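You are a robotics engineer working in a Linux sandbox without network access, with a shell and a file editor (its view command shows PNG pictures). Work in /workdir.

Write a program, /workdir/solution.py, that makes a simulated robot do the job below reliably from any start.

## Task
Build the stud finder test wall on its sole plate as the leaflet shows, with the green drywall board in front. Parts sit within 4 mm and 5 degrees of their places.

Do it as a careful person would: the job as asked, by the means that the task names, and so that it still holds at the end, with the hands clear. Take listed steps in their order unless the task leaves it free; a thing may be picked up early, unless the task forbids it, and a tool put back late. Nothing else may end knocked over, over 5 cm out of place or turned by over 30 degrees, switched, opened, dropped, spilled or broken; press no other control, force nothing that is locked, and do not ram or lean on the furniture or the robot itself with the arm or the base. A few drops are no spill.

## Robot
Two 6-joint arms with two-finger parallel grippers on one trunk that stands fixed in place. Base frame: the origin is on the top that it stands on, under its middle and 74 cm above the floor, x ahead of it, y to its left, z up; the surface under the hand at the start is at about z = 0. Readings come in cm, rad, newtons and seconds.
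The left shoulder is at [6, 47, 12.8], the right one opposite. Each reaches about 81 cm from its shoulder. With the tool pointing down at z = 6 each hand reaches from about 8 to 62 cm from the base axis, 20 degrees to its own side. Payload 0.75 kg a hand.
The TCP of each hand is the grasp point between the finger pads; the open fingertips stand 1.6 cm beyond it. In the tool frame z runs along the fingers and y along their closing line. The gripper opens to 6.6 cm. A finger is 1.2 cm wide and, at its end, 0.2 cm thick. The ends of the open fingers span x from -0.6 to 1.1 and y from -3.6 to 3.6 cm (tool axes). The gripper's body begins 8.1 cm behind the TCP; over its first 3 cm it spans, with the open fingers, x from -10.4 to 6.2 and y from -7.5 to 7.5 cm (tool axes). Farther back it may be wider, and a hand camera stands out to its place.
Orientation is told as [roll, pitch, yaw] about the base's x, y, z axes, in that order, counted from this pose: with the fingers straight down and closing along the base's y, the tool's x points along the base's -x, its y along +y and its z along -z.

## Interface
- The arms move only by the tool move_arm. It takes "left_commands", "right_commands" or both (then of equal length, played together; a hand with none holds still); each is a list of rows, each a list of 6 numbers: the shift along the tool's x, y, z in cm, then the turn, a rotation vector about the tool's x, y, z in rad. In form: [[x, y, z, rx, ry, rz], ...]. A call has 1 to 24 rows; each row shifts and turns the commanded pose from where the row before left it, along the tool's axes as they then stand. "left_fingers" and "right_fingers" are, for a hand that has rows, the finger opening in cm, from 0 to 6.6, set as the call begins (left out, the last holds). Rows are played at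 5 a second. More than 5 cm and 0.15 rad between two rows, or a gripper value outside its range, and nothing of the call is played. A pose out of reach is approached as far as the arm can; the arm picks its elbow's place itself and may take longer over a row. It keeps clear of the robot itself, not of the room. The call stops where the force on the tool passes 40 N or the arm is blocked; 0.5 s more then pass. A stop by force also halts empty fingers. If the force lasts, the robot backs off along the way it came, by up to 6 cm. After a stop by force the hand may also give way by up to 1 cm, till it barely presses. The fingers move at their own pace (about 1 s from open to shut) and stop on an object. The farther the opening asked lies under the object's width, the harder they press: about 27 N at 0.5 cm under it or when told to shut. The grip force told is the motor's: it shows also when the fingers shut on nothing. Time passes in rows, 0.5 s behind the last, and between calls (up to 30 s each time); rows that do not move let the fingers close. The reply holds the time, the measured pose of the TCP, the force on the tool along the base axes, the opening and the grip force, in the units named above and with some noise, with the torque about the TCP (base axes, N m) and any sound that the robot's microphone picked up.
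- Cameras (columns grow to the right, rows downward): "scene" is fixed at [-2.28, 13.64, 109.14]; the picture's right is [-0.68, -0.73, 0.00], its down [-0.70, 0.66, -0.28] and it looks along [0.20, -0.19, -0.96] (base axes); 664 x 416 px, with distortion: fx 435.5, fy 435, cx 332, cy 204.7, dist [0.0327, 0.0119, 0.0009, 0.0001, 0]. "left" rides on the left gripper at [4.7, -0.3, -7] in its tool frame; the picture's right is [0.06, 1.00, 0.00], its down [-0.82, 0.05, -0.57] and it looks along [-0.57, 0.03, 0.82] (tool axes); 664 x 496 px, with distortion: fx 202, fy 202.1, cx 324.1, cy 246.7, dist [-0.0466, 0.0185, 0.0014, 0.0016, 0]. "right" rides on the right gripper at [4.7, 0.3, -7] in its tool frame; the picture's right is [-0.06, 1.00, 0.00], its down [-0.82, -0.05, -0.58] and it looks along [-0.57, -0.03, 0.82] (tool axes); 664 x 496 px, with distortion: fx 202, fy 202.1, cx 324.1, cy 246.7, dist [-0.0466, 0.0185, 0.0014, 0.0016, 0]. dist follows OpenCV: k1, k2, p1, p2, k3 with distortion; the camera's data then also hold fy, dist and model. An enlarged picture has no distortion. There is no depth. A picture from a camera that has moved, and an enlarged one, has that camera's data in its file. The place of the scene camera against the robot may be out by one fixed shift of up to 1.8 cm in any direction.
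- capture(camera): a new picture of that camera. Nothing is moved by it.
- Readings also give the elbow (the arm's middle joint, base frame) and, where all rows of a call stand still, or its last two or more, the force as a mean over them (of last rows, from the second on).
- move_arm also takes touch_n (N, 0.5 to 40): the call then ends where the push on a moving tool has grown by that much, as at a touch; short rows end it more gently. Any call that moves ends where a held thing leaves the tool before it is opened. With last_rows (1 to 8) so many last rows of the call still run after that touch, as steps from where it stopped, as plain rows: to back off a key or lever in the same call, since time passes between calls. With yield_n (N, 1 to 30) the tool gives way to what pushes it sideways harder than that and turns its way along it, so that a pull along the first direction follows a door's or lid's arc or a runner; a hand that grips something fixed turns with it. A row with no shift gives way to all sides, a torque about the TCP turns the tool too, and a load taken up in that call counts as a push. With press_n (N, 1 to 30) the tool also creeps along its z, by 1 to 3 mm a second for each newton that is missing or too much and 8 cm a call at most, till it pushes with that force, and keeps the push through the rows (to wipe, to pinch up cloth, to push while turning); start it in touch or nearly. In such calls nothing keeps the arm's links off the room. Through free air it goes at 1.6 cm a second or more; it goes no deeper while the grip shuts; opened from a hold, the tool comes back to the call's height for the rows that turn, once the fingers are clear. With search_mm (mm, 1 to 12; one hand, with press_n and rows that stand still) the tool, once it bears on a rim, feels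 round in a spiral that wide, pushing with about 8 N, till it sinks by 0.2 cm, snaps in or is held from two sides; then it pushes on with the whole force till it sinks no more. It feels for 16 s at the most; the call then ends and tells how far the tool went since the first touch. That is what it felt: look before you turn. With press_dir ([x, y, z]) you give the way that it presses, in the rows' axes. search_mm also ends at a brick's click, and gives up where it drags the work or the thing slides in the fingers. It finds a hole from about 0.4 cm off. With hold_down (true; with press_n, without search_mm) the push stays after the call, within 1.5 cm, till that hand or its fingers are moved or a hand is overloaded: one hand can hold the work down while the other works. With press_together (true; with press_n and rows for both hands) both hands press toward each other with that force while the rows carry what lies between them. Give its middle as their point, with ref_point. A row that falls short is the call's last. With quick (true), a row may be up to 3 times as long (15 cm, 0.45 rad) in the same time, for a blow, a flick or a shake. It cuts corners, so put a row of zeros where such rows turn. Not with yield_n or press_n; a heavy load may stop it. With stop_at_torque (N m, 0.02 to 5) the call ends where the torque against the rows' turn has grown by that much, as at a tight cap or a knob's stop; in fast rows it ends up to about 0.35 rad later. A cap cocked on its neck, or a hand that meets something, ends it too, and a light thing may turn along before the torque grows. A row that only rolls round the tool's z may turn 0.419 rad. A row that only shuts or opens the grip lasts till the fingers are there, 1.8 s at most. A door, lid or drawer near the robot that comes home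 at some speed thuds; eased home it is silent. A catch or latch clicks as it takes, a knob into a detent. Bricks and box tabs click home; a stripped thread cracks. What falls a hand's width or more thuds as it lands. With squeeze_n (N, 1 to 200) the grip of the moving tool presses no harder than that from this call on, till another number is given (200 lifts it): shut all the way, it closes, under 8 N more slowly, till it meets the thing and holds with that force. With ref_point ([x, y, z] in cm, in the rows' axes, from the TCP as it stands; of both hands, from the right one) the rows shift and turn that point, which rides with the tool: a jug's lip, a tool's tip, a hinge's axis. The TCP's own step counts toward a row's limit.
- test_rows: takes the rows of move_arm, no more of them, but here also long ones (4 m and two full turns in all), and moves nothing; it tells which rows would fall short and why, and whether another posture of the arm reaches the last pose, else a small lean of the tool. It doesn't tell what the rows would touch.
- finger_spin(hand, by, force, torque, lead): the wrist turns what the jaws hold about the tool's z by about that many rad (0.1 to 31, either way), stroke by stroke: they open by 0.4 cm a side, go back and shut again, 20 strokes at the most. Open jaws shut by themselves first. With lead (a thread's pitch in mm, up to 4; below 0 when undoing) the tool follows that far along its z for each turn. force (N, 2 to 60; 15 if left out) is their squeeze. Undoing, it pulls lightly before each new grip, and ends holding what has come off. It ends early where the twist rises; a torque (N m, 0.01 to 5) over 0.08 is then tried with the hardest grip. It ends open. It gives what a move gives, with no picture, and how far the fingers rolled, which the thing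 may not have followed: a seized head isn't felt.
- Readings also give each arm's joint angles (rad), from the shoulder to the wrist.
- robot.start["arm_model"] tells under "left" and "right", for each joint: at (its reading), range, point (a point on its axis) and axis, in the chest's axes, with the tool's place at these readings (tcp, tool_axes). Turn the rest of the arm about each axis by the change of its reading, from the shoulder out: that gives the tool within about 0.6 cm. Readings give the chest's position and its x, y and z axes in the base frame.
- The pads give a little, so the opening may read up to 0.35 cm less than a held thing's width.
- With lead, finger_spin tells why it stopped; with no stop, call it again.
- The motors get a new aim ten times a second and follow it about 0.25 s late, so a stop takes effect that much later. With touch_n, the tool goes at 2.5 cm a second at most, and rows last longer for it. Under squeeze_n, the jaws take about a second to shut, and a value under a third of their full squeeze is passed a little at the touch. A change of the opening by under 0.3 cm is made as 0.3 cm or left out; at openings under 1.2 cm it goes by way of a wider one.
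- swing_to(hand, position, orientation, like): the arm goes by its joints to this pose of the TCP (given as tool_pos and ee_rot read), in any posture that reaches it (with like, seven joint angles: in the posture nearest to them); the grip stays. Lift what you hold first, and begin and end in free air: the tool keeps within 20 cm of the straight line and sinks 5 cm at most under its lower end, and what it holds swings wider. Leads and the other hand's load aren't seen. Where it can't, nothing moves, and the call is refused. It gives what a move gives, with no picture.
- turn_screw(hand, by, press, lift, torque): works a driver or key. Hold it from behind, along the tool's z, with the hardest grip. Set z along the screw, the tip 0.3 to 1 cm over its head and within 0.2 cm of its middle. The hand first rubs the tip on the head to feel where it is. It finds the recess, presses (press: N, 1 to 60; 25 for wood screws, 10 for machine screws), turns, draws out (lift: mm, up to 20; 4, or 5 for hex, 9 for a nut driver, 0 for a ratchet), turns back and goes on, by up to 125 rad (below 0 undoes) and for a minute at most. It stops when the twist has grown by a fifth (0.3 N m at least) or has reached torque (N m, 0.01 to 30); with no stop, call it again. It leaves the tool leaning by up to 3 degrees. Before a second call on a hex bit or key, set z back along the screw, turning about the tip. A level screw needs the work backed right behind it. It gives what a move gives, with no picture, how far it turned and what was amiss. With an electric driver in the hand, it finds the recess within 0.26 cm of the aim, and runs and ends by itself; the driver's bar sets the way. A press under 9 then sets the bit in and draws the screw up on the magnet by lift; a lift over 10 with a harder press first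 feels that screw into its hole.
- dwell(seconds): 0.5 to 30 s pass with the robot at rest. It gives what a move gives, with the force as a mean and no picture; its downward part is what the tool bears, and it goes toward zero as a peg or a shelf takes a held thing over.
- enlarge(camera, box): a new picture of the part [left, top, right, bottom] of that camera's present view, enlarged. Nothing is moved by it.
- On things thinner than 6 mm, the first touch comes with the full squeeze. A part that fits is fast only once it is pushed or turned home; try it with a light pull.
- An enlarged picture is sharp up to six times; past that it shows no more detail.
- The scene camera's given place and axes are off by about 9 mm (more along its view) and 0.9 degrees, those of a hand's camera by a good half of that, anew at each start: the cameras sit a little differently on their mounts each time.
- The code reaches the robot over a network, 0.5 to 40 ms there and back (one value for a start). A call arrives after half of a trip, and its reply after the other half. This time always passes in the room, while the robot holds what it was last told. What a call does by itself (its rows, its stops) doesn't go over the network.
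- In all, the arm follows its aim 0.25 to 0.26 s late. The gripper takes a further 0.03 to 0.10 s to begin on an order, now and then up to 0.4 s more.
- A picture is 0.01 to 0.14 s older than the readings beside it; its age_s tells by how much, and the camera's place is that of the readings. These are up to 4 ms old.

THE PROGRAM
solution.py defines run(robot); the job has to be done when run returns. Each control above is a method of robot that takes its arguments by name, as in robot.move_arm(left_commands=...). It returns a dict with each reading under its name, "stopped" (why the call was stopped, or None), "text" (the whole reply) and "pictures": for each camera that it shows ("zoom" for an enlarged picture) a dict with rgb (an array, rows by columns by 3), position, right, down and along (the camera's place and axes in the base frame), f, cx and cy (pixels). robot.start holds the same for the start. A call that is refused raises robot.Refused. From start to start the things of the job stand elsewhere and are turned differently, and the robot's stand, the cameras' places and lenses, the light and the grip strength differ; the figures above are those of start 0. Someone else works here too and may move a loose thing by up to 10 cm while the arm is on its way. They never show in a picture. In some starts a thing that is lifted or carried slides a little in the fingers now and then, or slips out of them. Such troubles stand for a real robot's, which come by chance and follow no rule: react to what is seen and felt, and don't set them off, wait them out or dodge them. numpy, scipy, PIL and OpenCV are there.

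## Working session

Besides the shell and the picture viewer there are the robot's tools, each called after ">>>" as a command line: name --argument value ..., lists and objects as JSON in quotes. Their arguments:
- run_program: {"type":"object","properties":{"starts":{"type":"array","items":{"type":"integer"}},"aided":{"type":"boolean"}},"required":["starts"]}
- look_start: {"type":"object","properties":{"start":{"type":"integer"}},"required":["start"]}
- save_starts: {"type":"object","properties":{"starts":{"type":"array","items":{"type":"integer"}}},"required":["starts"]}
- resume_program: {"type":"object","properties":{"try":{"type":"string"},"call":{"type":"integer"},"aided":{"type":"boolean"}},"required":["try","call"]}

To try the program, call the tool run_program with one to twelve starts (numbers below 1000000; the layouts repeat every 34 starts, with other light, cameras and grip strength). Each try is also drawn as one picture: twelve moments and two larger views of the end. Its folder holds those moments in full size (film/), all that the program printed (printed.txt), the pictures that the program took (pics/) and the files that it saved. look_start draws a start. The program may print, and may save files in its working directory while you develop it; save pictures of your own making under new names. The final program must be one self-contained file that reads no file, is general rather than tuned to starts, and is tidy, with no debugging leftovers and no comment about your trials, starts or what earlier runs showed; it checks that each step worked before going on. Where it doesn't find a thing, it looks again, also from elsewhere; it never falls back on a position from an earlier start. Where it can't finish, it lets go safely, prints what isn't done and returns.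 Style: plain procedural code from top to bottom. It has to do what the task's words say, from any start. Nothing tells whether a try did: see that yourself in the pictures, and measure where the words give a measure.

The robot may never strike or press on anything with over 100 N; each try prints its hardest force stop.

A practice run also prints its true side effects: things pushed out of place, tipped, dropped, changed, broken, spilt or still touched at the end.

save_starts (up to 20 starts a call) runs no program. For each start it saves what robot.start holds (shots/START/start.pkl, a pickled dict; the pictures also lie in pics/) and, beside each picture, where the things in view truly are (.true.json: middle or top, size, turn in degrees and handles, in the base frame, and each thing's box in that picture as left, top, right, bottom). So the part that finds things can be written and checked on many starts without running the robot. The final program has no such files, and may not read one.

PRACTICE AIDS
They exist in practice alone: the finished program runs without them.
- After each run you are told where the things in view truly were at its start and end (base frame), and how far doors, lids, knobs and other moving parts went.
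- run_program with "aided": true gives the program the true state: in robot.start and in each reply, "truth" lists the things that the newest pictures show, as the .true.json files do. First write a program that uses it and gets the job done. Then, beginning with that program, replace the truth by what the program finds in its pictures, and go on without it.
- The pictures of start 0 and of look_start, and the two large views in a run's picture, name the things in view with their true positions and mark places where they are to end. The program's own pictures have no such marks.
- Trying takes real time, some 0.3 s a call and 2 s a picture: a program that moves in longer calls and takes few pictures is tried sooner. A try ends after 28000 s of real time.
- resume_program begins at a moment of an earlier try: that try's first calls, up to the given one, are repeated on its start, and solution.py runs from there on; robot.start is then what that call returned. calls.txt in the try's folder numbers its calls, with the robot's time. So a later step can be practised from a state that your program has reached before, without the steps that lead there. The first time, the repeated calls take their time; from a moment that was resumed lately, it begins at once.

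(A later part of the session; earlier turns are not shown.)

```bash
cd /workdir && cat src/70_planning.py
```

```text
# ---------------------------------------------------------------- planning
# A hold is the tool's pose in a part's frame.  A spot is a pose at which the part rests, with the
# heights above it between which the hand has to work.

def holds(kind, fallen):
    """The ways to take a part between the pads, each with a cost; leaning adds to the reach."""
    height, offsets, step = {"stud": (9.8, [0], 90), "pipe": (13.8, [0], 15),
                             "plate": (1.15, ticks(6, 3), 180), "board": (12.2, [-3, 0, 3], 180)}[kind]
    leans, spots = (-12, 0, 10, 20, 28, 36, 44, 52, 62, 72), [(offset, 0) for offset in offsets]
    if fallen:
        leans, spots, step = range(-132, 133, 12), [(0, 0), (0, -3.5), (0, -7)], max(step, 90)
    ways = list(itertools.product(spots, range(0, 360, step), leans))
    poses = [flat(x, 0, height + z, yaw * DEG) @ spin(1, -lean * DEG) @ DOWN @ shift(*-PAD)
             for (x, z), yaw, lean in ways]
    costs = [np.hypot(*spot) / 5 + (min(abs(lean), 72) / 42) ** 2 for spot, _, lean in ways]
    return np.array(poses), np.array(costs)


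def width_in(shape, hold):
    half = shape["boxes"][0][1]
    return 2 * half[int(abs(hold[1, 1]) > 0.7)]


def spread_for(world, name, width):
    """How wide the fingers open to take a part: narrowly if it is in the wall."""
    thing = world["things"][name]
    return min(WIDE_OPEN, width + (2.6 if distance_from_wall(world, thing) > 0 else EASE[thing["shape"]["kind"]]))


def strain(arm, T):
    """A cost for tool poses that grows near the joints' limits; infinite out of reach."""
    q = joints_for(arm, T)
    room = np.minimum(q - LOWEST, HIGHEST - q)
    room = np.concatenate([room, gap_to_base(arm, q)[..., None] / 8], -1)
    cost = 2 * np.exp(-room / 0.1).sum(-1) + 0.2 * q[..., 3] ** 2 + 0.03 * q[..., 5] ** 2
    return np.where(room.min(-1) > 0.04, cost + np.exp((0.6 - q[..., 2]) / 0.25), np.inf)


def crowding(arm, T, points, boxes):
    """A cost for a tool pose that grows as the hand nears the boxes."""
    q, tips = joints_for(arm, T), points[:, 2] > -2.6
    gaps = clearance(arm, q, points[tips], boxes), clearance(arm, q, points[~tips], boxes)
    if gaps[0] < -0.7 or gaps[1] < -0.3:
        return np.inf
    return max(0, 0.9 - gaps[0]) ** 2 + 0.5 * max(0, 2.0 - gaps[1]) ** 3


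def within_reach(world, hand, T):
    """Ask the robot whether it would take the tool to T, and a little nearer to that arm's base."""
    arm = world["arms"][hand]
    goals = joints_for(arm, np.array([T, from_bearings(hand, bearings(hand, T) - (0, 0.8, 0, 0, 0, 0))]))
    q = goals[0 if np.isnan(goals[1]).any() else 1]
    rows = rows_of(hand, np.linspace(arm["aim"], q - droop(q), 9))
    return "last pose" not in ask(world, "test_rows", **{hand + "_commands": rows})["text"]


def seats(world, name):
    """Where a part is to sit in the wall: every pose that will do."""
    seat = world["things"]["sole plate"]["T"] @ shift(*world["places"][name])
    yaws = {"stud": (0, 180), "pipe": range(0, 360, 15)}.get(kit()[name]["kind"], (0,))
    return [seat @ spin(2, yaw * DEG) for yaw in yaws]


def sits(world, name):
    """Whether a part, as last seen, is in its place with a margin."""
    thing = world["things"][name]
    middle = shift(*thing["shape"]["boxes"][0][0])
    errors = np.array([untwist(inverse(seat @ middle) @ thing["T"] @ middle) for seat in seats(world, name)])
    errors[:, 5] *= thing["shape"]["kind"] != "pipe"
    sizes = np.linalg.norm(errors.reshape(-1, 2, 3), axis=2)
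    return bool((sizes < (0.3, 3.5 * DEG)).all(1).any())


def through_hole(world, name, seat):
    """A pipe's seat, tipped to pass through its hole in the top plate as that now lies."""
    hole = apply(inverse(seat) @ world["things"]["top plate"]["T"], (world["places"][name][0], 0, 1.8))
    return seat @ pose(turn(*np.cross((0, 0, 1), unit(hole))))


def relays(world, name):
    """Free places on the table where a part can be set down to be taken anew."""
    thing = world["things"][name]
    shape, kind = thing["shape"], thing["shape"]["kind"]
    turned = [spin(2, yaw * DEG) for yaw in {"stud": range(0, 180, 30), "plate": range(0, 360, 20)}.get(kind, ())]
    if not upright(thing):
        turned += [spin(2, yaw * DEG) @ shift(*-middle_of(thing)[:2], 0) @ thing["T"] for yaw in range(0, 360, 30)]
    if not turned:
        return []
    poses = grid(turned, np.arange(12, 46, 3), ticks(40, 4))
    points = apply(poses, surface(shape["boxes"][:1], 4))
    points[..., 2] = 1.5
    boxes = solids([other for key, other in world["things"].items() if key != name] + room(world)[1:])
    gaps = np.array([distances(boxes, outline).min() for outline in points])
    return list(poses[gaps > (2.0 if kind == "plate" else 3.5)])


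def plan(world, name):
    """The cost, hand, hold and spot of a part's next move, and whether that spot is its seat."""
    thing = world["things"][name]
    shape, kind = thing["shape"], thing["shape"]["kind"]
    poses, costs = holds(kind, not upright(thing))
    ends = seats(world, name)
    spots = np.array([thing["T"]] + ends + relays(world, name))
    low, high = np.zeros(len(spots)), np.full(len(spots), 6.0)
    low[1:1 + len(ends)], high[1:1 + len(ends)] = RELEASE[kind], GATES[kind][0] + 2.5
    ways = list(itertools.product(HANDS, poses))
    reaches = np.array([grid([np.eye(4)], [0], [0], heights) @ spots for heights in (low, high)])
    table = np.array([strain(world["arms"][hand], reaches @ hold).mean(0) for hand, hold in ways])
    table += np.tile(costs, 2)[:, None] / 2
    if kind == "pipe":
        table[np.tile(apply(poses, [PAD])[:, 0, 2] < WALL_TOP - FLOOR, 2), 1:1 + len(ends)] = np.inf
    for failed_hand, failed in world["failures"].get(name, []):
        apart = np.linalg.norm((poses - failed)[:, :3] * (2, 2, 2, 0.25), axis=(1, 2))
        table[[hand == failed_hand for hand, _ in ways], 0] += 0.7 * np.exp(-apart ** 2 / 2)
    checked, scenes = np.zeros(table.shape, bool), {}
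    while True:
        first = table[:, :1] + table
        second = table + table[:, 1:1 + len(ends)].min(1, keepdims=True)
        total = first.min(0) + second.min(0) + 2.0
        total[0], total[1:1 + len(ends)] = np.inf, first.min(0)[1:1 + len(ends)]
        spot = total.argmin()
        if np.isinf(total[spot]):
            return np.inf, None
        way, then = first[:, spot].argmin(), second[:, spot].argmin()
        steps = [(way, 0), (way, spot)]
        if spot > len(ends):
            steps += [(then, spot), (then, 1 + table[then, 1:1 + len(ends)].argmin())]
        if all(checked[step] for step in steps):
            hand, hold = ways[way]
            barred = [j for j in (0, spot) if not all(within_reach(world, hand, T @ hold) for T in reaches[:, j])]
            if not barred:
                return total[spot], (hand, hold, spots[spot], spot <= len(ends))
            table[way, barred] = np.inf
        for i, j in [step for step in steps if not checked[step]]:
            hand, hold = ways[i]
            width = width_in(shape, hold)
            key = hand, width + 1.0 if 0 < j <= len(ends) else spread_for(world, name, width)
            if key not in scenes:
                scenes[key] = outline_of_hand(world, *key), obstacles(world, hand, [name])
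            points, boxes = scenes[key]
            tool = raised(spots[j], low[j]) @ hold
            table[i, j] += crowding(world["arms"][hand], tool, points, boxes)
            if distances(solids([dict(thing, T=inverse(hold))]), points[points[:, 2] < -4.1]).min() < 0.7:
                table[i] = np.inf
            checked[i, j] = True


def choose(world, name):
    """The best plan for a part; either end of a fallen pipe may become its top."""
    thing = world["things"][name]
    poses, plans = [thing["T"]], []
    if thing["shape"]["kind"] == "pipe" and not upright(thing):
        poses.append(thing["T"] @ shift(0, 0, 15.8) @ spin(0, np.pi))
    for T in poses:
        thing["T"] = T
        plans.append((*plan(world, name), T))
    cost, move, thing["T"] = min(plans, key=lambda entry: entry[0])
    if np.isinf(cost):
        raise Trouble(f"no way to bring the {name} to its place")
    return move


def foot_of(shape):
    """The corners of a part's underside; for a pipe, which may turn freely, its middle."""
    half = shape["boxes"][0][1]
    return rectangle(0, 0, 0, 2 * half[0], 2 * half[1]) * (shape["kind"] != "pipe")


def corners_of(thing):
    return apply(thing["T"], surface(thing["shape"]["boxes"], 99))


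def wall_of(world, name=None):
    """What stands of the wall, and one more thing."""
    return {key: thing for key, thing in world["things"].items()
            if key in (name, "sole plate") or thing.get("seated")}


def insight(view, thing, wall, blockers):
    """How much a view would tell about a thing's pose against the wall, as an inverse covariance."""
    known = []
    for group in ([thing], wall):
        rows = []
        for member in group:
            others = [other for other in wall + [thing] if other is not member] + blockers
            _, X, along = edges_in_view(view, member, others)
            slope = np.c_[-along[:, 1], along[:, 0]] / X[:, 2:]
            T = inverse(thing["T"]) @ camera_of(view)
            gradient = np.c_[slope, -(slope * X[:, :2]).sum(1) / X[:, 2]] @ T[:3, :3].T
            rows.append(np.c_[gradient, np.cross(apply(T, X), gradient)])
        known.append(np.vstack(rows).T @ np.vstack(rows) * 150 ** 2 + 1e-3 * np.eye(6))
    return known[0] @ np.linalg.solve(known[0] + known[1], known[1])


def vantages(world, hand, name, T):
    """Poses, best first, from which the free hand sees how a part at T stands to the wall."""
    arm, holder = world["arms"][hand], world["arms"][OTHER[hand]]
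    thing, wall = dict(world["things"][name], T=T), list(wall_of(world).values())
    wall = [member for member in wall if member is not world["things"][name]]
    blockers = [other for key, other in world["things"].items() if key not in wall_of(world, name)]
    known, solid_arm = np.diag(1 / np.square([0.3] * 3 + [2 * DEG] * 3)), []
    if thing.get("hand"):
        view = dict(blank_view(holder), T=T @ inverse(thing["grip"]))
        known = known + insight(view, thing, wall, blockers)
        solid_arm = arm_solids(holder, joints_for(holder, view["T"]))
    work = T[:3, 3] + (0, 0, 2)
    toward = np.arctan2(*(SHOULDERS[hand] - work)[1::-1])
    poses = []
    for azimuth, elevation, distance, below in itertools.product(
            toward + ticks(80 * DEG, 16 * DEG), (22, 34, 48), (25, 32, 41), (12, 35, 55)):
        facing = spin(2, azimuth + np.pi) @ spin(1, (elevation - 90) * DEG) @ DOWN
        eye = work - distance * facing[:3, 2]
        poses.append(shift(*eye) @ facing @ spin(1, below * DEG) @ shift(*-arm["mount"][:3, 3]))
    poses = np.array(poses)
    costs = strain(arm, poses) / 2 + np.linalg.norm(poses[:, :3, 3] - tool_of(arm)[:3, 3], axis=1) / 150
    view, points = blank_view(arm), outline_of_hand(world, hand, WIDE_OPEN)
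    clutter = solid(shift(*world["things"]["sole plate"]["T"][:3, 3]), (24, 99, -99, 99, 0, 13))
    boxes = obstacles(world, hand, more=solid_arm + [thing, clutter])
    levers = np.array([np.c_[np.eye(3), np.cross(np.eye(3), p).T][:2] for p in foot_of(thing["shape"])])
    for i in np.flatnonzero(costs < 2.5):
        if poses[i, 2, 3] < 9 or clearance(arm, joints_for(arm, poses[i]), points, boxes) < 4.5:
            costs[i] = np.inf
            continue
        cov = np.linalg.inv(known + insight(dict(view, T=poses[i]), thing, wall, blockers + solid_arm))
        costs[i] += np.log(np.trace(levers @ cov @ np.swapaxes(levers, 1, 2), axis1=1, axis2=2).max()) - 9
    return poses[np.argsort(costs)[:np.sum(costs < 0)]]
```

```bash
cd /workdir && cat src/80_job.py
```

```text
# ---------------------------------------------------------------- measuring a part against the wall

def align(view, wall, blockers):
    """The view shifted, as far as its hand may be off, to where it best shows the wall."""
    rows, T = [], view["T"]
    for thing in wall:
        edges = edges_in_view(view, thing, [other for other in wall if other is not thing] + blockers)[0]
        directions = edges[:, 3:12].reshape(-1, 3) @ thing["T"][:3, :3].T
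        rows.append(np.c_[apply(thing["T"], edges[:, :3]), directions.reshape(-1, 9), edges[:, 12:]])
    shape = dict(edges=np.vstack(rows))
    move = best_guess([view], shape, view["cov"], lambda moves: T @ moves @ inverse(T))
    return dict(view, T=T @ inverse(move))


def refit(views, wall, name, T, spread, blockers):
    """Copies of the views and of the wall, fitted with the named part starting out at T."""
    views, wall = [dict(view) for view in views], {key: dict(thing) for key, thing in wall.items()}
    part = wall[name]
    spreads = {key: WALL_SPREAD for key, thing in wall.items() if thing.get("seated")}
    spreads[name] = spread
    if part.get("hand"):
        part["grip"] = part["grip"] @ inverse(part["T"]) @ T
    part["T"] = T
    fit(views, wall, spreads, (4, 3, 2, 1.5), blockers)
    return views, wall


def square(thing):
    """Set a held part square to the pads and midway between them, as their grip does."""
    off = untwist(shift(*-PAD) @ thing["grip"] @ thing["hold"] @ shift(*PAD)) * SLIDES
    tool = thing["T"] @ inverse(thing["grip"])
    thing["grip"] = shift(*PAD) @ twist(off) @ shift(*-PAD) @ inverse(thing["hold"])
    thing["T"] = tool @ thing["grip"]


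def close_view(world, hand, name, afresh):
    """An enlarged view of a part and of what is around its foot; afresh, of all the sole plate too."""
    part, arms = world["things"][name], world["arms"]
    foot, corners = apply(part["T"], foot_of(part["shape"])), corners_of(part)
    if part.get("hand") == hand:
        pad = apply(tool_of(arms[hand]), [PAD])
        corners = np.vstack([pad, corners[np.linalg.norm(corners - pad, axis=1) > 6]])
    points = [corners] + [foot + step for step in np.vstack([np.eye(3), -np.eye(3)]) * 5]
    points += [corners_of(world["things"]["sole plate"])] * afresh
    return behind(look_closely(world, hand, np.vstack(points)), arm_solids(arms[OTHER[hand]]))


def other_pose(views, part, spread, width):
    """Where else the views suggest a part is: within width times its spread, or slid up or down."""
    T, shape = part["T"], part["shape"]
    if not width:
        slid = grid([T], [0], [0], sorted(ticks(2.4, 0.08), key=abs))
        return slid[sum(scores([view], shape, slid, 1.2 * view["zoom"], 999) for view in views).argmax()]
    pivot = T @ inverse(part["grip"]) if part.get("hand") else T
    cov = np.diag((width * spread * (SLIDES + 0.1 if part.get("hand") else 1)) ** 2)
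    local = inverse(pivot) @ T
    return pivot @ best_guess(views, shape, cov, lambda moves: pivot @ moves @ local) @ local


def watch(world, name, hands=HANDS, afresh=False):
    """Measure, with the cameras of these hands, how a part stands to the wall."""
    wall = wall_of(world, name)
    part, held = wall[name], bool(wall[name].get("hand"))
    blockers = [thing for key, thing in world["things"].items() if key not in wall]
    if held and afresh:
        square(part)
    views = [close_view(world, hand, name, afresh) for hand in hands]
    aligned = [align(view, [wall[key] for key in wall if key != name], blockers + [part]) for view in views]
    trials = [refit(start, wall, name, part["T"], GRIP_SPREAD if held else SNUG_SPREAD, blockers)
              for start in (views, aligned)]
    views, wall = max(trials, key=lambda trial: merit(*trial[1].values()))
    spread, margin = (GRIP_SPREAD, 4) if held else (SEAT_SPREAD, 20)
    for width in (1, 2.5, None):
        if agreement(wall[name]) > 0.8 and not afresh:
            break
        bare = [behind(view, blockers + [wall[key] for key in wall if key != name]) for view in views]
        trial = refit(views, wall, name, other_pose(bare, wall[name], spread, width), spread, blockers)
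        if merit(trial[1][name]) > merit(wall[name]) + margin and merit(*trial[1].values()) > merit(*wall.values()):
            views, wall = trial
    if agreement(wall[name]) < 0.4:
        if afresh:
            raise Trouble(f"the {name} is not where it should be")
        return watch(world, name, hands, afresh=True)
    for key, thing in wall.items():
        world["things"][key].update(thing)
    for view in views:
        learn(world["arms"][view["hand"]], view)


def post(world, hand, name, T):
    """Send the free hand to where it sees the part at T and the wall."""
    for vantage in vantages(world, hand, name, T)[:4]:
        try:
            return travel(world, hand, vantage, WIDE_OPEN)
        except Trouble:
            continue
    raise Trouble(f"no view of the {name}")


# ---------------------------------------------------------------- taking a part and putting it down

def overhead(arm, T, rise):
    """T raised by as much of the rise as the arm comfortably reaches."""
    poses = grid([T], [0], [0], np.linspace(max(rise, 0), 0, 16))
    costs = strain(arm, poses)
    return poses[np.argmax(costs <= max(0.9, costs.min()))]


def sight(world, hand, name, reach):
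    """Measure a resting part that is within reach of where it is expected."""
    arm, things = world["arms"][hand], world["things"]
    view, thing = look(world, hand), dict(things[name])
    others = [other for key, other in things.items() if name not in key]
    near = grid([thing["T"]], ticks(reach, reach / 8), ticks(reach, reach / 8))
    away = np.linalg.norm(near[:, :3, 3] - thing["T"][:3, 3], axis=1) / reach
    thing["T"] = near[np.argmax(scores([behind(view, others)], thing["shape"], near, 2.5) - 0.03 * away)]
    fit([view], {name: thing}, {name: resting_spread(thing) * reach / 4}, (6, 4, 3, 2),
        [other for key, other in things.items() if key != name])
    if thing["matched"] < 15 or agreement(thing) < 0.42:
        raise Trouble(f"the {name} is no longer where it was")
    learn(arm, view)
    remember(world, name, thing)


def pick(world, name, hand, hold):
    """Take a part, looking at it again as the hand comes nearer; at a board first from its side."""
    arm, things = world["arms"][hand], world["things"]
    width = width_in(things[name]["shape"], hold)
    top = corners_of(things[name])[:, 2].max()
    pad = apply(things[name]["T"] @ hold, PAD)[2]
    board = things[name]["shape"]["kind"] == "board"
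    for sides, reach in [((-6, 6), 2.4), ((0,), 0.8)] if board else [((0,), 2.0)]:
        lookouts = [overhead(arm, things[name]["T"] @ shift(0, side, 0) @ hold,
                             max(OVERHEAD + 1.5, top + 5) - pad) for side in sides]
        travel(world, hand, min(lookouts, key=lambda T: strain(arm, T) - T[2, 3]), WIDE_OPEN)
        sight(world, hand, name, reach)
    rest(world, hand, 3, spread_for(world, name, width))
    for height, sideways in ((top + 2.4 - pad, 0.3), (0, 0.15)):
        settle(world, hand, raised(things[name]["T"] @ hold, top + 2.4 - pad), 0.3, 1.0, tries=2, step=2.5)
        settle(world, hand, raised(things[name]["T"] @ hold, height), sideways, 0.2, tries=3)
        sight(world, hand, name, 0.8)
    thing = things[name]
    settle(world, hand, thing["T"] @ hold, 0.1, 0.15)
    rest(world, hand, 7, 0)
    if abs(arm["opening"] - width + 0.1) > 0.45:
        raise Trouble(f"the fingers missed the {name}")
    if distance_from_wall(world, thing) > 0:
        world["origins"][name] = thing["T"]
    thing.update(hand=hand, hold=hold, grip=inverse(tool_of(arm)) @ thing["T"], width=arm["opening"])
    square(thing)
    lift(world, name)


def lift(world, name):
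    """Draw a held part straight up, slowly while it may be in an opening."""
    thing = world["things"][name]
    hand, arm = thing["hand"], world["arms"][thing["hand"]]
    glide(world, hand, overhead(arm, tool_of(arm), 3.5), 0.8)
    glide(world, hand, overhead(arm, tool_of(arm), OVERHEAD - corners_of(thing)[:, 2].min()), 2.0)


def withdraw(world, hand):
    """Raise an open hand straight up, clear of the parts."""
    arm = world["arms"][hand]
    for rise, step in ((3.5, 0.8), (OVERHEAD + 3, 2.0)):
        rise = min(rise, OVERHEAD + 3 - tool_of(arm)[2, 3])
        if rise > 1:
            glide(world, hand, overhead(arm, tool_of(arm), rise), step)


def let_go(world, name):
    """Open the fingers a little and draw them up off the part."""
    thing = world["things"][name]
    hand = thing.pop("hand")
    rest(world, hand, 5, thing["width"] + EASE[thing["shape"]["kind"]])
    withdraw(world, hand)


def carry(world, name, T):
    """Take a held part over the other things, see if it has shifted in the fingers, and lower it to T."""
    thing = world["things"][name]
    hand, arm = thing["hand"], world["arms"][thing["hand"]]
    travel(world, hand, overhead(arm, T @ inverse(thing["grip"]), OVERHEAD - T[2, 3]))
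    with contextlib.suppress(Trouble):
        watch(world, name, [hand], afresh=True)
    glide(world, hand, overhead(arm, T @ inverse(thing["grip"]), OVERHEAD - T[2, 3]), 2.0)
    glide(world, hand, T @ inverse(thing["grip"]), 2.0)


def steer(world, name, T, sideways, height, tries=5, step=1.0):
    """Bring a held part's foot to where T puts it."""
    thing = world["things"][name]
    foot = apply(thing["grip"], foot_of(thing["shape"]))
    settle(world, thing["hand"], T @ inverse(thing["grip"]), sideways, height, foot, tries, step)


def heights_over(thing, T):
    """How far the corners of a part's foot are above where T puts them."""
    foot = foot_of(thing["shape"])
    return (apply(thing["T"], foot) - apply(T, foot))[:, 2]


def height_over(thing, T):
    return heights_over(thing, T).mean()


def set_down(world, name, spot):
    """Rest a held part on the table, or back in its holder."""
    thing = world["things"][name]
    carry(world, name, raised(spot, 4.5))
    for _ in range(6):
        steer(world, name, raised(spot, 3.0), 0.08, 0.3, 8)
        steer(world, name, raised(spot, 1.5), 9, 0.3, 1, 0.4)
        if height_over(thing, spot) < 1.9:
            break
    steer(world, name, raised(spot, 0.6), 0.15, 0.2)
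    steer(world, name, raised(spot, -0.3), 9, 0.1, 2, 0.3)
    hand = thing["hand"]
    let_go(world, name)
    thing["T"] = spot
    park(world, hand)


def put_back(world, name):
    """Return a held part to where it was taken from; failing that, rest it on whatever is below."""
    thing = world["things"][name]
    try:
        lift(world, name)
        set_down(world, name, world["origins"][name])
    except (Trouble, KeyError):
        while thing.get("hand"):
            before = thing["T"]
            with contextlib.suppress(Trouble):
                steer(world, name, raised(before, -1.0), 9, 0.3, 1, 0.4)
            if thing.get("hand") and height_over(thing, before) > -0.3:
                let_go(world, name)


# ---------------------------------------------------------------- setting a part in its seat

def line_up(world, name, T):
    """Hover a held part where a nod of the shoulder will bring it to T; say how far it had to go."""
    thing = world["things"][name]
    arm, before = world["arms"][thing["hand"]], apply(thing["T"], foot_of(thing["shape"]))
    q = joints_for(arm, T @ inverse(thing["grip"]))
    if np.isnan(q).any():
        raise Trouble(f"the {name} cannot be lined up")
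    hover = true_links(arm, nod(arm, q, apply(thing["grip"], foot_of(thing["shape"])), -0.5))[2]
    steer(world, name, hover @ thing["grip"], AIM[thing["shape"]["kind"]], 0.22, 14)
    return np.linalg.norm(apply(thing["T"], foot_of(thing["shape"])) - before, axis=1).max()


def dip(world, name, T):
    """Raise or lower a held part to the height of T."""
    thing = world["things"][name]
    arm, foot = world["arms"][thing["hand"]], apply(thing["grip"], foot_of(thing["shape"]))
    follow(world, thing["hand"], nod(arm, arm["q"], foot, height_over(thing, T))[None], 0.6)


def enter(world, name, seat, gate):
    """Line a part up over an opening and dip it in; lift and look again if it lands on the rim."""
    thing = world["things"][name]
    kind, rim = thing["shape"]["kind"], seat @ shift(0, 0, gate)
    post(world, OTHER[thing["hand"]], name, raised(rim, 0.5))
    watch(world, name, afresh=True)
    steer(world, name, raised(rim, 1.1), 0.2, 0.3)
    for attempt in range(18):
        for _ in range(3):
            watch(world, name)
            if gate > SHOULDER_Z:
                rim = through_hole(world, name, seat) @ shift(0, 0, gate)
            if line_up(world, name, rim) < 0.45:
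                break
        dip(world, name, raised(rim, -PRESS[kind] - 0.02 * attempt))
        if -0.35 < height_over(thing, rim) < -0.12:
            dip(world, name, raised(thing["T"], -0.3))
        if height_over(thing, rim) < -0.25:
            watch(world, name)
            if height_over(thing, rim) < -0.3 and heights_over(thing, rim).max() < -0.15:
                return
        for _ in range(4):
            lowest = heights_over(thing, rim).min()
            if lowest < 0.2:
                dip(world, name, raised(thing["T"], 0.55 - lowest))
    raise Trouble(f"the {name} does not go in")


def insert(world, name, seat):
    """Take a held part through its openings and down into its seat."""
    thing = world["things"][name]
    kind = thing["shape"]["kind"]
    carry(world, name, seat @ shift(0, np.sign(world["places"][name][1]) * 2.0, GATES[kind][0] + 2.5))
    for gate in GATES[kind]:
        if gate != GATES[kind][0]:
            steer(world, name, seat @ shift(0, 0, gate + 1.5), 0.3, 0.3, 3, 0.8)
        enter(world, name, seat, gate)
    height = RELEASE[kind] or -0.15
    if kind == "board":
        tips = apply(seat @ inverse(thing["grip"]), [FINGER["tip"], FINGER["heel"]])
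        height = np.clip(WALL_TOP - 0.15 - tips[:, 2].min(), 0.3, 1.5)
    steer(world, name, raised(seat, height), 9, 0.15, 3, 0.4)


def move_part(world, name):
    """Take a part to its seat and see how it sits there, or take it to a relay."""
    hand, hold, spot, last = choose(world, name)
    things = world["things"]
    try:
        pick(world, name, hand, hold)
        if not last:
            return set_down(world, name, spot)
        try:
            insert(world, name, spot)
        except Trouble:
            if not things[name].get("hand"):
                raise
            lift(world, name)
            insert(world, name, spot)
        let_go(world, name)
    except Trouble:
        world["failures"].setdefault(name, []).append((hand, hold))
        if things[name].get("hand"):
            put_back(world, name)
        else:
            rest(world, hand, 5, max(world["arms"][hand]["opening"], width_in(things[name]["shape"], hold) + 0.9))
            withdraw(world, hand)
        raise
    things[name]["T"] = spot
    watch(world, name, afresh=True)
    if not sits(world, name):
        post(world, hand, name, spot)
        things[name]["T"] = spot
        watch(world, name, afresh=True)
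    for each in (hand, OTHER[hand]):
        park(world, each)


# ---------------------------------------------------------------- the job

def fit_part(world, name):
    """Bring one part to its place; after any trouble, look the table over and start again."""
    things, in_doubt, trouble = world["things"], False, f"the {name} does not stay in its place"
    for _ in range(8):
        try:
            if in_doubt or name not in things:
                take_stock(world)
            if name not in things:
                raise Trouble(f"the {name} is nowhere to be seen")
            if not sits(world, name):
                move_part(world, name)
            if sits(world, name):
                things[name]["seated"] = True
                return
            in_doubt = False
        except Trouble as error:
            in_doubt, trouble = True, error
    raise Trouble(trouble)


def places(world):
    """Each part's place on the sole plate, in the leaflet's order; the far pine stud comes first."""
    things = world["things"]
    pines = sorted(("pine stud 1", "pine stud 2"), key=lambda name: distance_from_wall(world, things[name]))
    far = -np.sign(apply(inverse(things["sole plate"]["T"]), middle_of(things[pines[1]]))[0]) * STUD_X
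    return {pines[0]: (far, 0, FLOOR), pines[1]: (-far, 0, FLOOR), "steel stud": (0, 0, FLOOR),
            "top plate": (0, 0, FLOOR + SHOULDER_Z), "copper pipe": (COPPER_X, 0, FLOOR),
            "white pipe": (WHITE_X, 0, FLOOR), "blue conduit": (BLUE_X, 0, FLOOR),
            "plywood board": (0, SLOT_Y, FLOOR), "drywall board": (0, -SLOT_Y, FLOOR)}


def run(robot):
    world = {"robot": robot, "arms": {hand: new_arm(hand) for hand in HANDS},
             "things": {}, "last seen": {}, "origins": {}, "failures": {}}
    things = world["things"]
    note(world, robot.start)
    try:
        for hand, arm in world["arms"].items():
            swing(world, hand, arm["q"] + (0, -0.22, 0.06, 0, 0.06, 0))
            park(world, hand)
            calibrate_mount(world, hand)
        for _ in range(2):
            if not all(name in things for name in kit()):
                take_stock(world)
        if not all(name in things for name in ("sole plate", "pine stud 1", "pine stud 2")):
            raise Trouble("the sole plate or a pine stud is nowhere to be seen")
        world["places"] = places(world)
        for name in world["places"]:
            fit_part(world, name)
    except Trouble as trouble:
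        print("Stopped:", trouble)
    missing = [name for name in kit() if name != "leaflet"
               and not (things.get(name, {}).get("seated") and sits(world, name))]
    print("Not in place: " + ", ".join(missing) if missing else "The wall is built.")
```

```bash
cd /workdir && cat dev/build.sh dev/ed.py dev/debug.py dev/x_drop.py dev/sm.py dev/ds.py dev/res.sh; cat dev/rk.py dev/lib.py
```

```text
#!/bin/bash
# usage: build.sh [extra files appended]
cd /workdir; python - "$@" <<'X'
import glob,sys,ast
s="\n\n\n".join(open(f).read().strip("\n") for f in sorted(glob.glob("src/*.py"))+sys.argv[1:])+"\n"
ast.parse(s); open("solution.py","w").write(s)
X
python -m pyflakes solution.py 2>/dev/null; true
import os
os.chdir('/workdir')
def sub(f,a,b,n=1):
    s=open(f).read(); assert s.count(a)>=1,(f,a); assert n==0 or s.count(a)==n,(f,a,s.count(a)); open(f,'w').write(s.replace(a,b))
def redef(f,name,text):
    import re
    s=open(f).read(); m=re.search(r'^def %s\(.*?(?=\n\n\n|\Z)'%name,s,re.S|re.M); assert m,name
    open(f,'w').write(s[:m.start()]+text.strip('\n')+s[m.end():])
H,S,V,A,P,E,L,J=['src/%s.py'%x for x in('10_head','20_shapes','30_vision','40_arms','50_paths','60_seeing','70_planning','80_job')]


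# ================================================================ development hooks
import pickle, time, traceback, copy, os
np.set_printoptions(precision=2, suppress=True, linewidth=200)
DBG = dict(calls=0, pics=0, log=None, truth={}, moves=[], t0=time.time(), world=None, n=0, base=0)

def say(*a):
    if DBG["log"] is None: DBG["log"] = open("log.txt", "w")
    print("[%d p%d]" % (DBG["calls"] + DBG["base"], DBG["pics"]), *a, file=DBG["log"], flush=True)

class Spy:
    def __init__(s, robot): s.r = robot; s.start = robot.start; s.Refused = robot.Refused
    def __getattr__(s, k):
        def f(**kw):
            r = getattr(s.r, k)(**kw); DBG["calls"] += 1; DBG["pics"] += len(r.get("pictures") or {})
            if "left_wrist_force" in r: DBG["force"] = {h: np.array(r[h + "_wrist_force"]) for h in HANDS}
            if r.get("stopped"): say("STOPPED", k, r["stopped"])
            t = r.get("text", "")
            if k == "test_rows" and "short" in t: say("TEST", t[:250])
            for line in t.split("\n"):
                if k != "test_rows" and any(x in line.lower() for x in ("sound", "thud", "short", "click", "heard")): say("TEXT", line[:200])
            if r.get("truth"): DBG["truth"] = r["truth"]
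            return r
        return f

def snapshot(world, tag, extra=None):
    w = {k: v for k, v in world.items() if k != "robot"}
    w["arms"] = {h: dict(a, picture=dict(a.get("picture", {}), rgb=None)) for h, a in world["arms"].items()}
    for k in ("things", "last seen"): w[k] = {n: (dict(t, shape=None) if n in KITNAMES else t) for n, t in world[k].items()}
    os.makedirs("snap", exist_ok=True)
    pickle.dump((w, DBG["pics"], extra), open("snap/%04d_%s.pkl" % (DBG["calls"] + DBG["base"], tag), "wb"))
KITNAMES = list(kit()) + ["sole plate"]

def rel(world, name):
    t = world["things"][name]; seat = world["things"]["sole plate"]["T"] @ shift(*world["places"][name])
    E = inverse(seat) @ t["T"]; s = "foot %s lean %s" % (E[:3, 3], E[:2, 2] / DEG)
    if t["shape"]["kind"] != "pipe": s += " yaw %.1f" % ((yaw_of(E) / DEG + 90) % 180 - 90)
    return s

def true_of(world, name):
    t = world["things"][name]; c = apply(t["T"], (0, 0, {"stud": 6.65}.get(t["shape"]["kind"], t["shape"]["boxes"][0][0][2])))
    tr = DBG["truth"]; tr = tr["things"] if isinstance(tr, dict) and "things" in tr else tr
    k = [x for x in tr if x["name"] == name.rstrip(" 12")]
    if not k: return ""
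    x = min(k, key=lambda x: np.linalg.norm(c - x["centre"]))
    return "| true %s est-true %s tilt %s" % (np.array(x["centre"]), c - x["centre"], x.get("tilt"))

def hook(fn, before=None, after=None):
    old = globals()[fn]
    def new(*a, **k):
        if before: before(*a, **k)
        try: r = old(*a, **k)
        except Trouble as e:
            say("TROUBLE in", fn, e); raise
        if after: after(r, *a, **k)
        return r
    globals()[fn] = new

def _watch_after(r, world, name, hands=HANDS, afresh=False):
    t = world["things"][name]; so = world["things"]["sole plate"]
    g = ""
    if t.get("hand") and DBG.get("grip") is not None:
        d = untwist(shift(*-PAD) @ t["grip"] @ inverse(DBG["grip"]) @ shift(*PAD)); g = "dgrip %s %s" % (d[:3], np.round(d[3:] / DEG, 1))
    say(" watch" + ("*" if afresh else " ") + str(len(hands)), rel(world, name), "m %d/%d sole %d/%d" % (t["matched"], t["seen"], so["matched"], so["seen"]), g, true_of(world, name))
def _watch_before(world, name, *a, **k):
    snapshot(world, "watch", ((name,) + a, k)); DBG["grip"] = world["things"][name].get("grip")
def _sight_before(world, hand, name, reach):
    snapshot(world, "sight", (hand, name, reach)); DBG["old"] = world["things"][name]["T"]; DBG["oldtool"] = tool_of(world["arms"][hand])
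def _sight_after(r, world, hand, name, reach):
    t = world["things"][name]; d = apply(inverse(tool_of(world["arms"][hand])), middle_of(t)) - apply(inverse(DBG["oldtool"]), middle_of(dict(t, T=DBG["old"])))
    say(" sight moved", d, "m %d/%d" % (t["matched"], t["seen"]), true_of(world, name))
def _steer_before(*a, **k): DBG["c0"] = DBG["calls"]
def _after(tag):
    def f(r, world, name, T, *a, **k):
        t = world["things"][name]; seat = world["things"]["sole plate"]["T"] @ shift(*world["places"][name])
        say(" %s %.2f (%d)" % (tag, T[2, 3] - seat[2, 3], DBG["calls"] - DBG["c0"]), rel(world, name), "Fz %.0f" % DBG["force"][t["hand"]][2])
    return f
def _play_after(r, world, hand, aims, opening=None, **k):
    a = world["arms"][hand]; DBG["moves"].append((DBG["calls"], hand, np.array(aims), a["q"], a["play"], DBG["force"][hand]))
def _dip_before(*a, **k): DBG["c0"] = DBG["calls"]; DBG["dips"] = DBG.get("dips", 0) + 1
hook("watch", _watch_before, _watch_after)
hook("sight", _sight_before, _sight_after)
hook("steer", _steer_before, _after("steer"))
hook("dip", _dip_before, _after("dip"))
hook("play", None, _play_after)
hook("choose", None, lambda r, world, name: say("CHOOSE", name, r[0], "lean %.0f" % np.degrees(np.arccos(-r[1][2, 2])), "pad", apply(r[1], PAD), "to", r[2][:3, 3], r[3], "t=%.0f" % (time.time() - DBG["t0"])))
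hook("pick", None, lambda r, world, name, hand, hold: say("PICK opening %.2f" % world["arms"][hand]["opening"]))
hook("post", None, lambda r, world, hand, name, T: say(" post", hand, "eye-work", apply(inverse(world["things"]["sole plate"]["T"]) @ tool_of(world["arms"][hand]), world["arms"][hand]["mount"][:3, 3]) - world["places"][name]))
hook("enter", lambda *a: DBG.update(dips=0, p0=DBG["pics"]), lambda r, world, name, seat, gate: say("ENTERED", name, gate, "dips", DBG["dips"], "pics", DBG["pics"] - DBG["p0"]))
hook("put_back", lambda world, name: say("PUT BACK", name))
def _stock_before(world): DBG.update(world=world); snapshot(world, "stock")
hook("take_stock", _stock_before, lambda r, world: say("STOCK", {n: tuple(np.round(middle_of(t), 1).tolist()) + (round(float(t.get("evidence", 0)), 1),) for n, t in world["things"].items() if n in kit() and not t.get("seated")}))
hook("fit_part", lambda world, name: snapshot(world, "part", name), lambda r, world, name: say("SEATED", name, rel(world, name), true_of(world, name)))
_run = run
def run(robot):
    try: _run(Spy(robot))
    except Exception:
        say(traceback.format_exc()); print(traceback.format_exc()[-400:])
    say("END t=%.0f" % (time.time() - DBG["t0"]))
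    pickle.dump(DBG["moves"], open("moves.pkl", "wb"))
_route = route
def route(world, hand, goal, opening, gap):
    try: return _route(world, hand, goal, opening, gap)
    except Trouble:
        a = world["arms"][hand]; b, p = obstacles(world, hand), outline_of_hand(world, hand, opening); q = joints_for(a, goal)
        say("ROUTE", hand, bearings(hand, tool_of(a)), bearings(hand, goal), a["q"], q, "gaps", clearance(a, a["q"], p, b), None if np.isnan(q).any() else clearance(a, q, p, b)); snapshot(world, "route", (hand, goal, opening)); raise
# forced drops, to practise the recovery
_lift0 = lift
def lift(world, name):
    if "drops" not in DBG:
        rng = DBG["rng"] = np.random.default_rng(int(abs(world["robot"].start["left_tool_pos"][0]) * 1000))
        names = list(world["places"])
        DBG["drops"] = {names[rng.integers(3)], names[4 + rng.integers(3)], names[rng.integers(7)]} if not DROP_ONLY else set(DROP_ONLY)
    if name not in DBG["drops"]: return _lift0(world, name)
    DBG["drops"].discard(name); rng = DBG["rng"]; thing = world["things"][name]; hand = thing["hand"]; arm = world["arms"][hand]
    h = rng.uniform(4, 16); glide(world, hand, overhead(arm, tool_of(arm), 3.5), 0.8); glide(world, hand, overhead(arm, tool_of(arm), h - 3.5), 2.0)
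    say("DROP", name, "from %.1f" % h); del thing["hand"]
    rest(world, hand, 3, thing["width"] + 0.6); rest(world, hand, 5, 0)
    raise Trouble("forced drop")
DROP_ONLY = None
_fit0 = fit_part
def fit_part(world, name):
    try: _fit0(world, name)
    except Trouble as e:
        print("lost", name, e)
        if kit()[name]["kind"] != "pipe": raise
# compact summary of runs: sm.py 017 [more]
import sys,glob,re
for r in sys.argv[1:]:
  for d in sorted(glob.glob('/workdir/runs/%s*'%r)):
    out=[]; last=None
    try: L=open(d+'/log.txt').read().split('\n')
    except OSError: continue
    for l in L:
        m=re.match(r'\[(\d+) p(\d+)\] (.*)',l)
        if not m: continue
        c,t=m[1],m[3]; s=None
        if t.startswith('CHOOSE'):
            g=re.match(r'CHOOSE (.*) (left|right) lean (\d+) .* (True|False)',t); s='| %s:%s %s%s%s'%(c,g[1].replace('pine stud ','p').split()[0],g[2][0],g[3],'' if g[4]=='True' else ' relay')
        elif t.startswith('ENTERED'): s='d'+re.search(r'dips (\d+)',t)[1]
        elif t.startswith('SEATED'): s='ok'
        elif t.startswith('TROUBLE'):
            msg=t.split(' ',3)[3]
            if msg!=last: s='!%s %s:%s!'%(c,t.split()[2],msg[:60])
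            last=msg
        elif t.startswith('STOCK'): s='STOCK%d'%t.count('(')
        elif t.startswith(('STOPPED','TEXT','PUT BACK','DROP','Traceback','END')): s='<%s %s>'%(c,t[:70])
        if s and not t.startswith('TROUBLE'): last=None
        if s: out.append(s)
    print(d.split('/')[-1],' '.join(out)[:2600])
from lib import *
for d in sys.argv[1:]:
  M=pickle.load(open('/workdir/runs/%s/moves.pkl'%d,'rb'))
  for H in HANDS:
    out=[]
    for c,h,aims,q,pl,F in M:
        if h==H and len(aims)>=12:
            e=untwist(inverse(links(h,q)[2])@links(h,aims[-1]+droop(q))[2]); out.append('%d:%.1f'%(c,np.linalg.norm(e[:3])))
    print(d,H,' '.join(out))
#!/bin/bash
# res.sh <run dir> <call>: build a program that goes on from that part snapshot
cd /workdir; f=$(ls /workdir/runs/$1/snap/$(printf %04d $2)_part.pkl)
sed "s#RESUME_FILE#'$f'#" dev/x_resume.py > /tmp/xr.py; dev/build.sh dev/debug.py /tmp/xr.py
# replay a stock-taking from a snapshot: rk.py run:call
import lib
from lib import *
TOLD={h:inverse(read_tool(start(0),h))@camera_pose(start(0)['pictures'][h]) for h in HANDS}
for h in HANDS: TOLD[h][:3,3]=(4.725,-.285*SIDE[h],-7.005)
def tour(world,stations):
    r=world['robot']; views=[]; seen_right=False
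    while r.p<len(r.fs):
        h=r.fs[r.p].split('_')[-1][:-4]
        if h=='zoom' or (h=='left' and seen_right): break
        seen_right|=h=='right'; a=world['arms'][h]; a['opening']=6.6; take_reading(a,solve(h,camera_pose(json.load(open(r.fs[r.p][:-4]+'.json')))@inverse(TOLD[h]))); views.append(look(world,h))
    ALL.extend(views); return views
lib.tour=tour; ALL=[]
def restock(a):
    d,c=a.split(':'); w,_=load_snap('/workdir/runs/%s/snap/%04d_stock.pkl'%(d,int(c))); ALL.clear(); return w
if __name__=='__main__':
  for a in sys.argv[1:]:
    w=restock(a); views=tour(w,None)
    for name in ('plywood board','drywall board'):
        others=[t for k,t in w['things'].items() if name not in k]; seat=seats(w,name)[0]
        t=dict(shape=kit()[name],T=seat); fit([dict(v) for v in views],{name:t},{name:SNUG_SPREAD},(4,3,2),others)
        B=[behind(v,others) for v in views]
        print(a,name,t['matched'],t['seen'],'plain %.2f behind %.2f'%(evidence(views,t),evidence(B,t)),np.array([scores([v],t['shape'],t['T'][None],1.5)[0] for v in B]))
import sys,glob,pickle,json,time
sys.path.insert(0,'/workdir/dev')
for _f in sorted(glob.glob('/workdir/src/*.py')): exec(compile(open(_f).read(),_f,'exec'))
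from mont import mont
np.set_printoptions(precision=2,suppress=True,linewidth=200)
def loadlog(f):
    L=pickle.load(open(f,'rb'))
    for d in L:
        for p in d.get('pics',{}).values(): p['rgb']=cv2.imdecode(np.frombuffer(p['rgb'],np.uint8),1)[:,:,::-1].copy()
    return L
def loadpic(f):
    c=json.load(open(f[:-4]+'.json')); c['rgb']=cv2.imread(f)[:,:,::-1].copy(); return c
def camT(c):
    U,_,V=np.linalg.svd(np.stack([c['right'],c['down'],c['along']],1)); return pose(U@V,c['position'])
def toolT(r,h): return pose(Rotation.from_euler('xyz',r[h+'_ee_rot']).as_matrix()@np.diag([-1.,1,-1]),r[h+'_tool_pos'])
def overlay(view,things,s=2,box=None,blockers=()):
    im=view['image'].clip(0,255).astype(np.uint8)[:,:,::-1].copy(); im[view['depth']==0]//=2; im[view['depth']==0]+=np.uint8((40,0,0))
    im=cv2.resize(im,None,fx=s,fy=s,interpolation=cv2.INTER_CUBIC)
    for t in things:
        f=find_edges(view,t,[o for o in things if o is not t]+list(blockers),2*view.get('zoom',1))
        if not f: continue
        e,w,P,g=edge_errors(view,t,f,1.)
        for u,ok in zip((pixel_of(view,P)+.5)*s-.5,(w>.02)&(abs(e)<.8*view.get('zoom',1))):
            cv2.circle(im,(int(u[0]*16),int(u[1]*16)),int(10+3*s),(0,255,0) if ok else (0,0,255),-1,cv2.LINE_AA,4)
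    if box is not None: im=im[int(box[1]*s):int(box[3]*s),int(box[0]*s):int(box[2]*s)]
    return im
def truth(s): return json.load(open(f'/workdir/shots/{s}/pics/000_scene.true.json'))['things']
def start(s): return pickle.load(open(f'/workdir/shots/{s}/start.pkl','rb'))
SOLES=pickle.load(open('/workdir/dev/soles.pkl','rb'))
def true_things(s):
    out={}; k=0
    for t in truth(s%34):
        n=t['name']; c=t['centre']; y=t['yaw']*DEG; z=t['foot_top_z'][0]
        if n=='pine stud': k+=1; out[f'pine stud {k}']=dict(shape=stud_shape('pine'),T=flat(c[0],c[1],0,y))
        elif n=='steel stud': out[n]=dict(shape=stud_shape('steel'),T=flat(c[0],c[1],0,y))
        elif n=='top plate': out[n]=dict(shape=plate_shape(),T=flat(c[0],c[1],0,y))
        elif n=='copper pipe': out[n]=dict(shape=pipe_shape('copper',.8,.68),T=flat(c[0],c[1],.6,y))
        elif n=='white pipe': out[n]=dict(shape=pipe_shape('white',1.225,1.),T=flat(c[0],c[1],.6,y))
        elif n=='blue conduit': out[n]=dict(shape=pipe_shape('blue',.8,.62),T=flat(c[0],c[1],.6,y))
        elif n=='drywall board': out[n]=dict(shape=board_shape('green'),T=flat(c[0],c[1],.8,y))
        elif n=='plywood board': out[n]=dict(shape=board_shape('plywood'),T=flat(c[0],c[1],.8,y))
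        elif 'leaflet' in n: out['leaflet']=dict(shape=leaflet_shape(),T=flat(c[0],c[1],0,y))
    out['sole plate']=dict(shape=sole_shape(),T=flat(*SOLES[s%34],0,-90*DEG))
    return out
def pics_of(d): return sorted([f for f in glob.glob(d+'/pics/*.png') if '/000_' not in f],key=lambda f:int(f.split('/')[-1].split('_')[0]))
class Replay:
    class Refused(Exception): pass
    def __init__(s,d,p): s.fs=pics_of(d); s.p=p
    def test_rows(s,**k): return dict(text='')
    def capture(s,camera): s.p+=1; return dict(pictures={camera:loadpic(s.fs[s.p-1])})
    def enlarge(s,camera,box): s.p+=1; return dict(pictures={'zoom':loadpic(s.fs[s.p-1])})
def load_snap(f):
    d=f.split('/snap/')[0]; w,p,ex=pickle.load(open(f,'rb')); K=dict(kit(),**{'sole plate':sole_shape()})
    for n,t in list(w['things'].items())+list(w.get('last seen',{}).items()):
        if n in K: t['shape']=K[n]
    for h,a in w['arms'].items(): a['picture']['rgb']=np.zeros((496,664,3),np.uint8)
    w.setdefault('failures',{}); w['robot']=Replay(d,p); return w,ex
```

```bash
cd /workdir && sed -n '365,378p' runs/020_start19/calls.txt | cut -c1-400; grep -n '^\[3[67][0-9] ' runs/020_start19/log.txt | cut -c1-220; cd dev; python ds.py 020_start19 019_start5 | cut -c1-1500
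```

```text
365 593.2 s enlarge
366 595.6 s enlarge
367 595.7 s enlarge
368 600.6 s move_arm
369 603.8 s move_arm
370 605.3 s move_arm
371 605.3 s enlarge
372 607.6 s move_arm
373 611.2 s move_arm
374 613.3 s move_arm
375 613.3 s enlarge
376 613.4 s enlarge
377 617.4 s move_arm
378 617.5 s enlarge
157:[360 p97]  watch 2 foot [ 0.23 -0.15  2.7 ] lean [-0.86  0.42] yaw 0.2 m 78/145 sole 240/244 dgrip [ 0.21  0.   -0.25] [-0.1  0.1  0. ] | true [30.9 -3.2  8.9] est-true [-0.73  0.18  1.96] tilt 179
158:[363 p97]  steer 3.19 (3) foot [ 0.46 -0.71  3.26] lean [-2.28  0.25] yaw 0.3 Fz 1
159:[367 p101] TROUBLE in watch the steel stud is not where it should be
160:[367 p101] TROUBLE in watch the steel stud is not where it should be
161:[367 p101] TROUBLE in enter the steel stud is not where it should be
162:[371 p102]  watch*1 foot [ 0.21 -0.48 17.7 ] lean [-0.65  0.98] yaw -0.3 m 26/50 sole 61/61 dgrip [0.   0.02 0.06] [-0.  -0.1 -0.3] | true [30.5 -3.2 23.6] est-true [-0.6   0.17  1.95] tilt 180
163:[374 p102]  post right eye-work [14.03  9.24 23.34]
164:[376 p104]  watch*2 foot [-0.09  0.04  4.53] lean [ 0.29 -0.19] yaw -0.3 m 121/178 sole 268/279 dgrip [-0.14  0.01  0.09] [0.1 0.4 0.4] | true [31.  -2.9 10.6] est-true [-0.72  0.07  1.78] tilt 180
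165:[377 p104]  steer 3.10 (1) foot [-0.1   0.02  2.81] lean [0.33 0.02] yaw -0.0 Fz 1
166:[379 p106]  watch 2 foot [-0.11  0.06  2.81] lean [ 0.28 -0.14] yaw 0.0 m 115/176 sole 242/242 dgrip [0.01 0.   0.  ] [-0.   0.1 -0. ] | true [31.  -2.9  8.9] est-true [-0.69  0.08  1.76] tilt 180
020_start19 left 3:0.3 11:0.3 18:0.2 39:0.5 52:0.4 77:0.4 83:0.4 89:0.7 99:0.2 100:0.7 103:0.4 132:0.3 139:0.4 155:0.4 157:0.4 158:0.7 164:0.5 183:0.4 195:0.7 197:0.4 201:0.7 369:0.8 373:1.2 562:0.4 565:1.0 568:1.4 579:0.3 581:0.5 584:0.9 590:1.1 609:0.9 612:1.4 617:0.4 619:0.7 620:0.7 626:1.2 645:0.9 648:1.3 652:0.4 653:0.4 655:0.6 656:0.9 662:1.3 676:1.1 678:0.6 682:1.1 684:1.1 703:1.2 706:1.1 709:1.0 718:0.2 720:0.2 723:0.9 727:0.6 732:0.9 747:0.4 756:1.0 763:1.1 766:1.2 770:1.0 780:0.4 781:0.3 782:0.9 784:1.1 973:0.2 975:0.3 981:0.2 1019:0.5 1082:0.3 1106:0.4 1112:0.3 1146:0.4 1200:0.2 1239:0.3 1260:0.4 1326:0.3 1353:0.7 1383:0.3 1409:0.6 1434:0.2
020_start19 right 30:0.3 57:0.5 84:0.3 104:0.3 133:0.3 168:0.5 174:0.3 203:0.6 583:0.4 594:0.4 600:0.3 630:0.2 636:0.4 666:0.3 672:0.2 687:0.3 689:0.3 693:0.3 695:0.3 729:0.5 758:0.2 786:0.4 974:0.4 985:0.5 991:0.6 999:0.6 1012:0.3 1013:0.6 1049:0.5 1079:0.4 1080:0.3 1087:0.5 1104:0.3 1116:0.3 1122:0.4 1130:0.4 1141:0.3 1142:0.4 1199:0.2 1237:0.2 1244:0.5 1254:0.4 1255:0.6 1294:0.5 1318:0.6 1324:0.4 1332:0.3 1346:0.4 1348:0.6 1356:0.8 1381:0.5 1388:0.4 1402:0.5 1404:0.6 1433:0.3
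019_start5 left 3:0.2 10:0.4 17:0.3 37:0.4 46:0.7 47:0.3 49:0.7 70:0.4 78:0.2 84:0.4 93:0.3 94:0.5 97:0.4 133:0.2 139:0.4 149:0.3 151:0.6 175:0.4 182:0.3 189:0.6 192:0.6 199:0.4 200:0.2 202:0.6 223:0.5 230:0.3 255:0.5 314:0.3 337:0.7 401:0.3 420:0.5 421:0.7 437:0.3 467:0.3 491:0.7 551:0.4 579:0.6 606:0.3
019_start5 right 7:0.3 21:0.4 28:0.4 53:0.6 79:0.2 98:0.8 134:0.2 156:0.5 183:0.1 207:0.4 231:0.3 236:0.3 247:0.6 248:0.4 249:0.6 287:0.4 312:0.2 319:0.4 331:0.3 332:0.5 358:0.2 390:0.4 399:0.4 406:0.4 415:0.3 416:0.6 436:0.2 458:0.3 465:0.2 472:0.6 484:0.4 485:0.6 494:0.7 549:0.2 556:0.6 571:0.4 573:0.3 577:0.7 604:0.3
```

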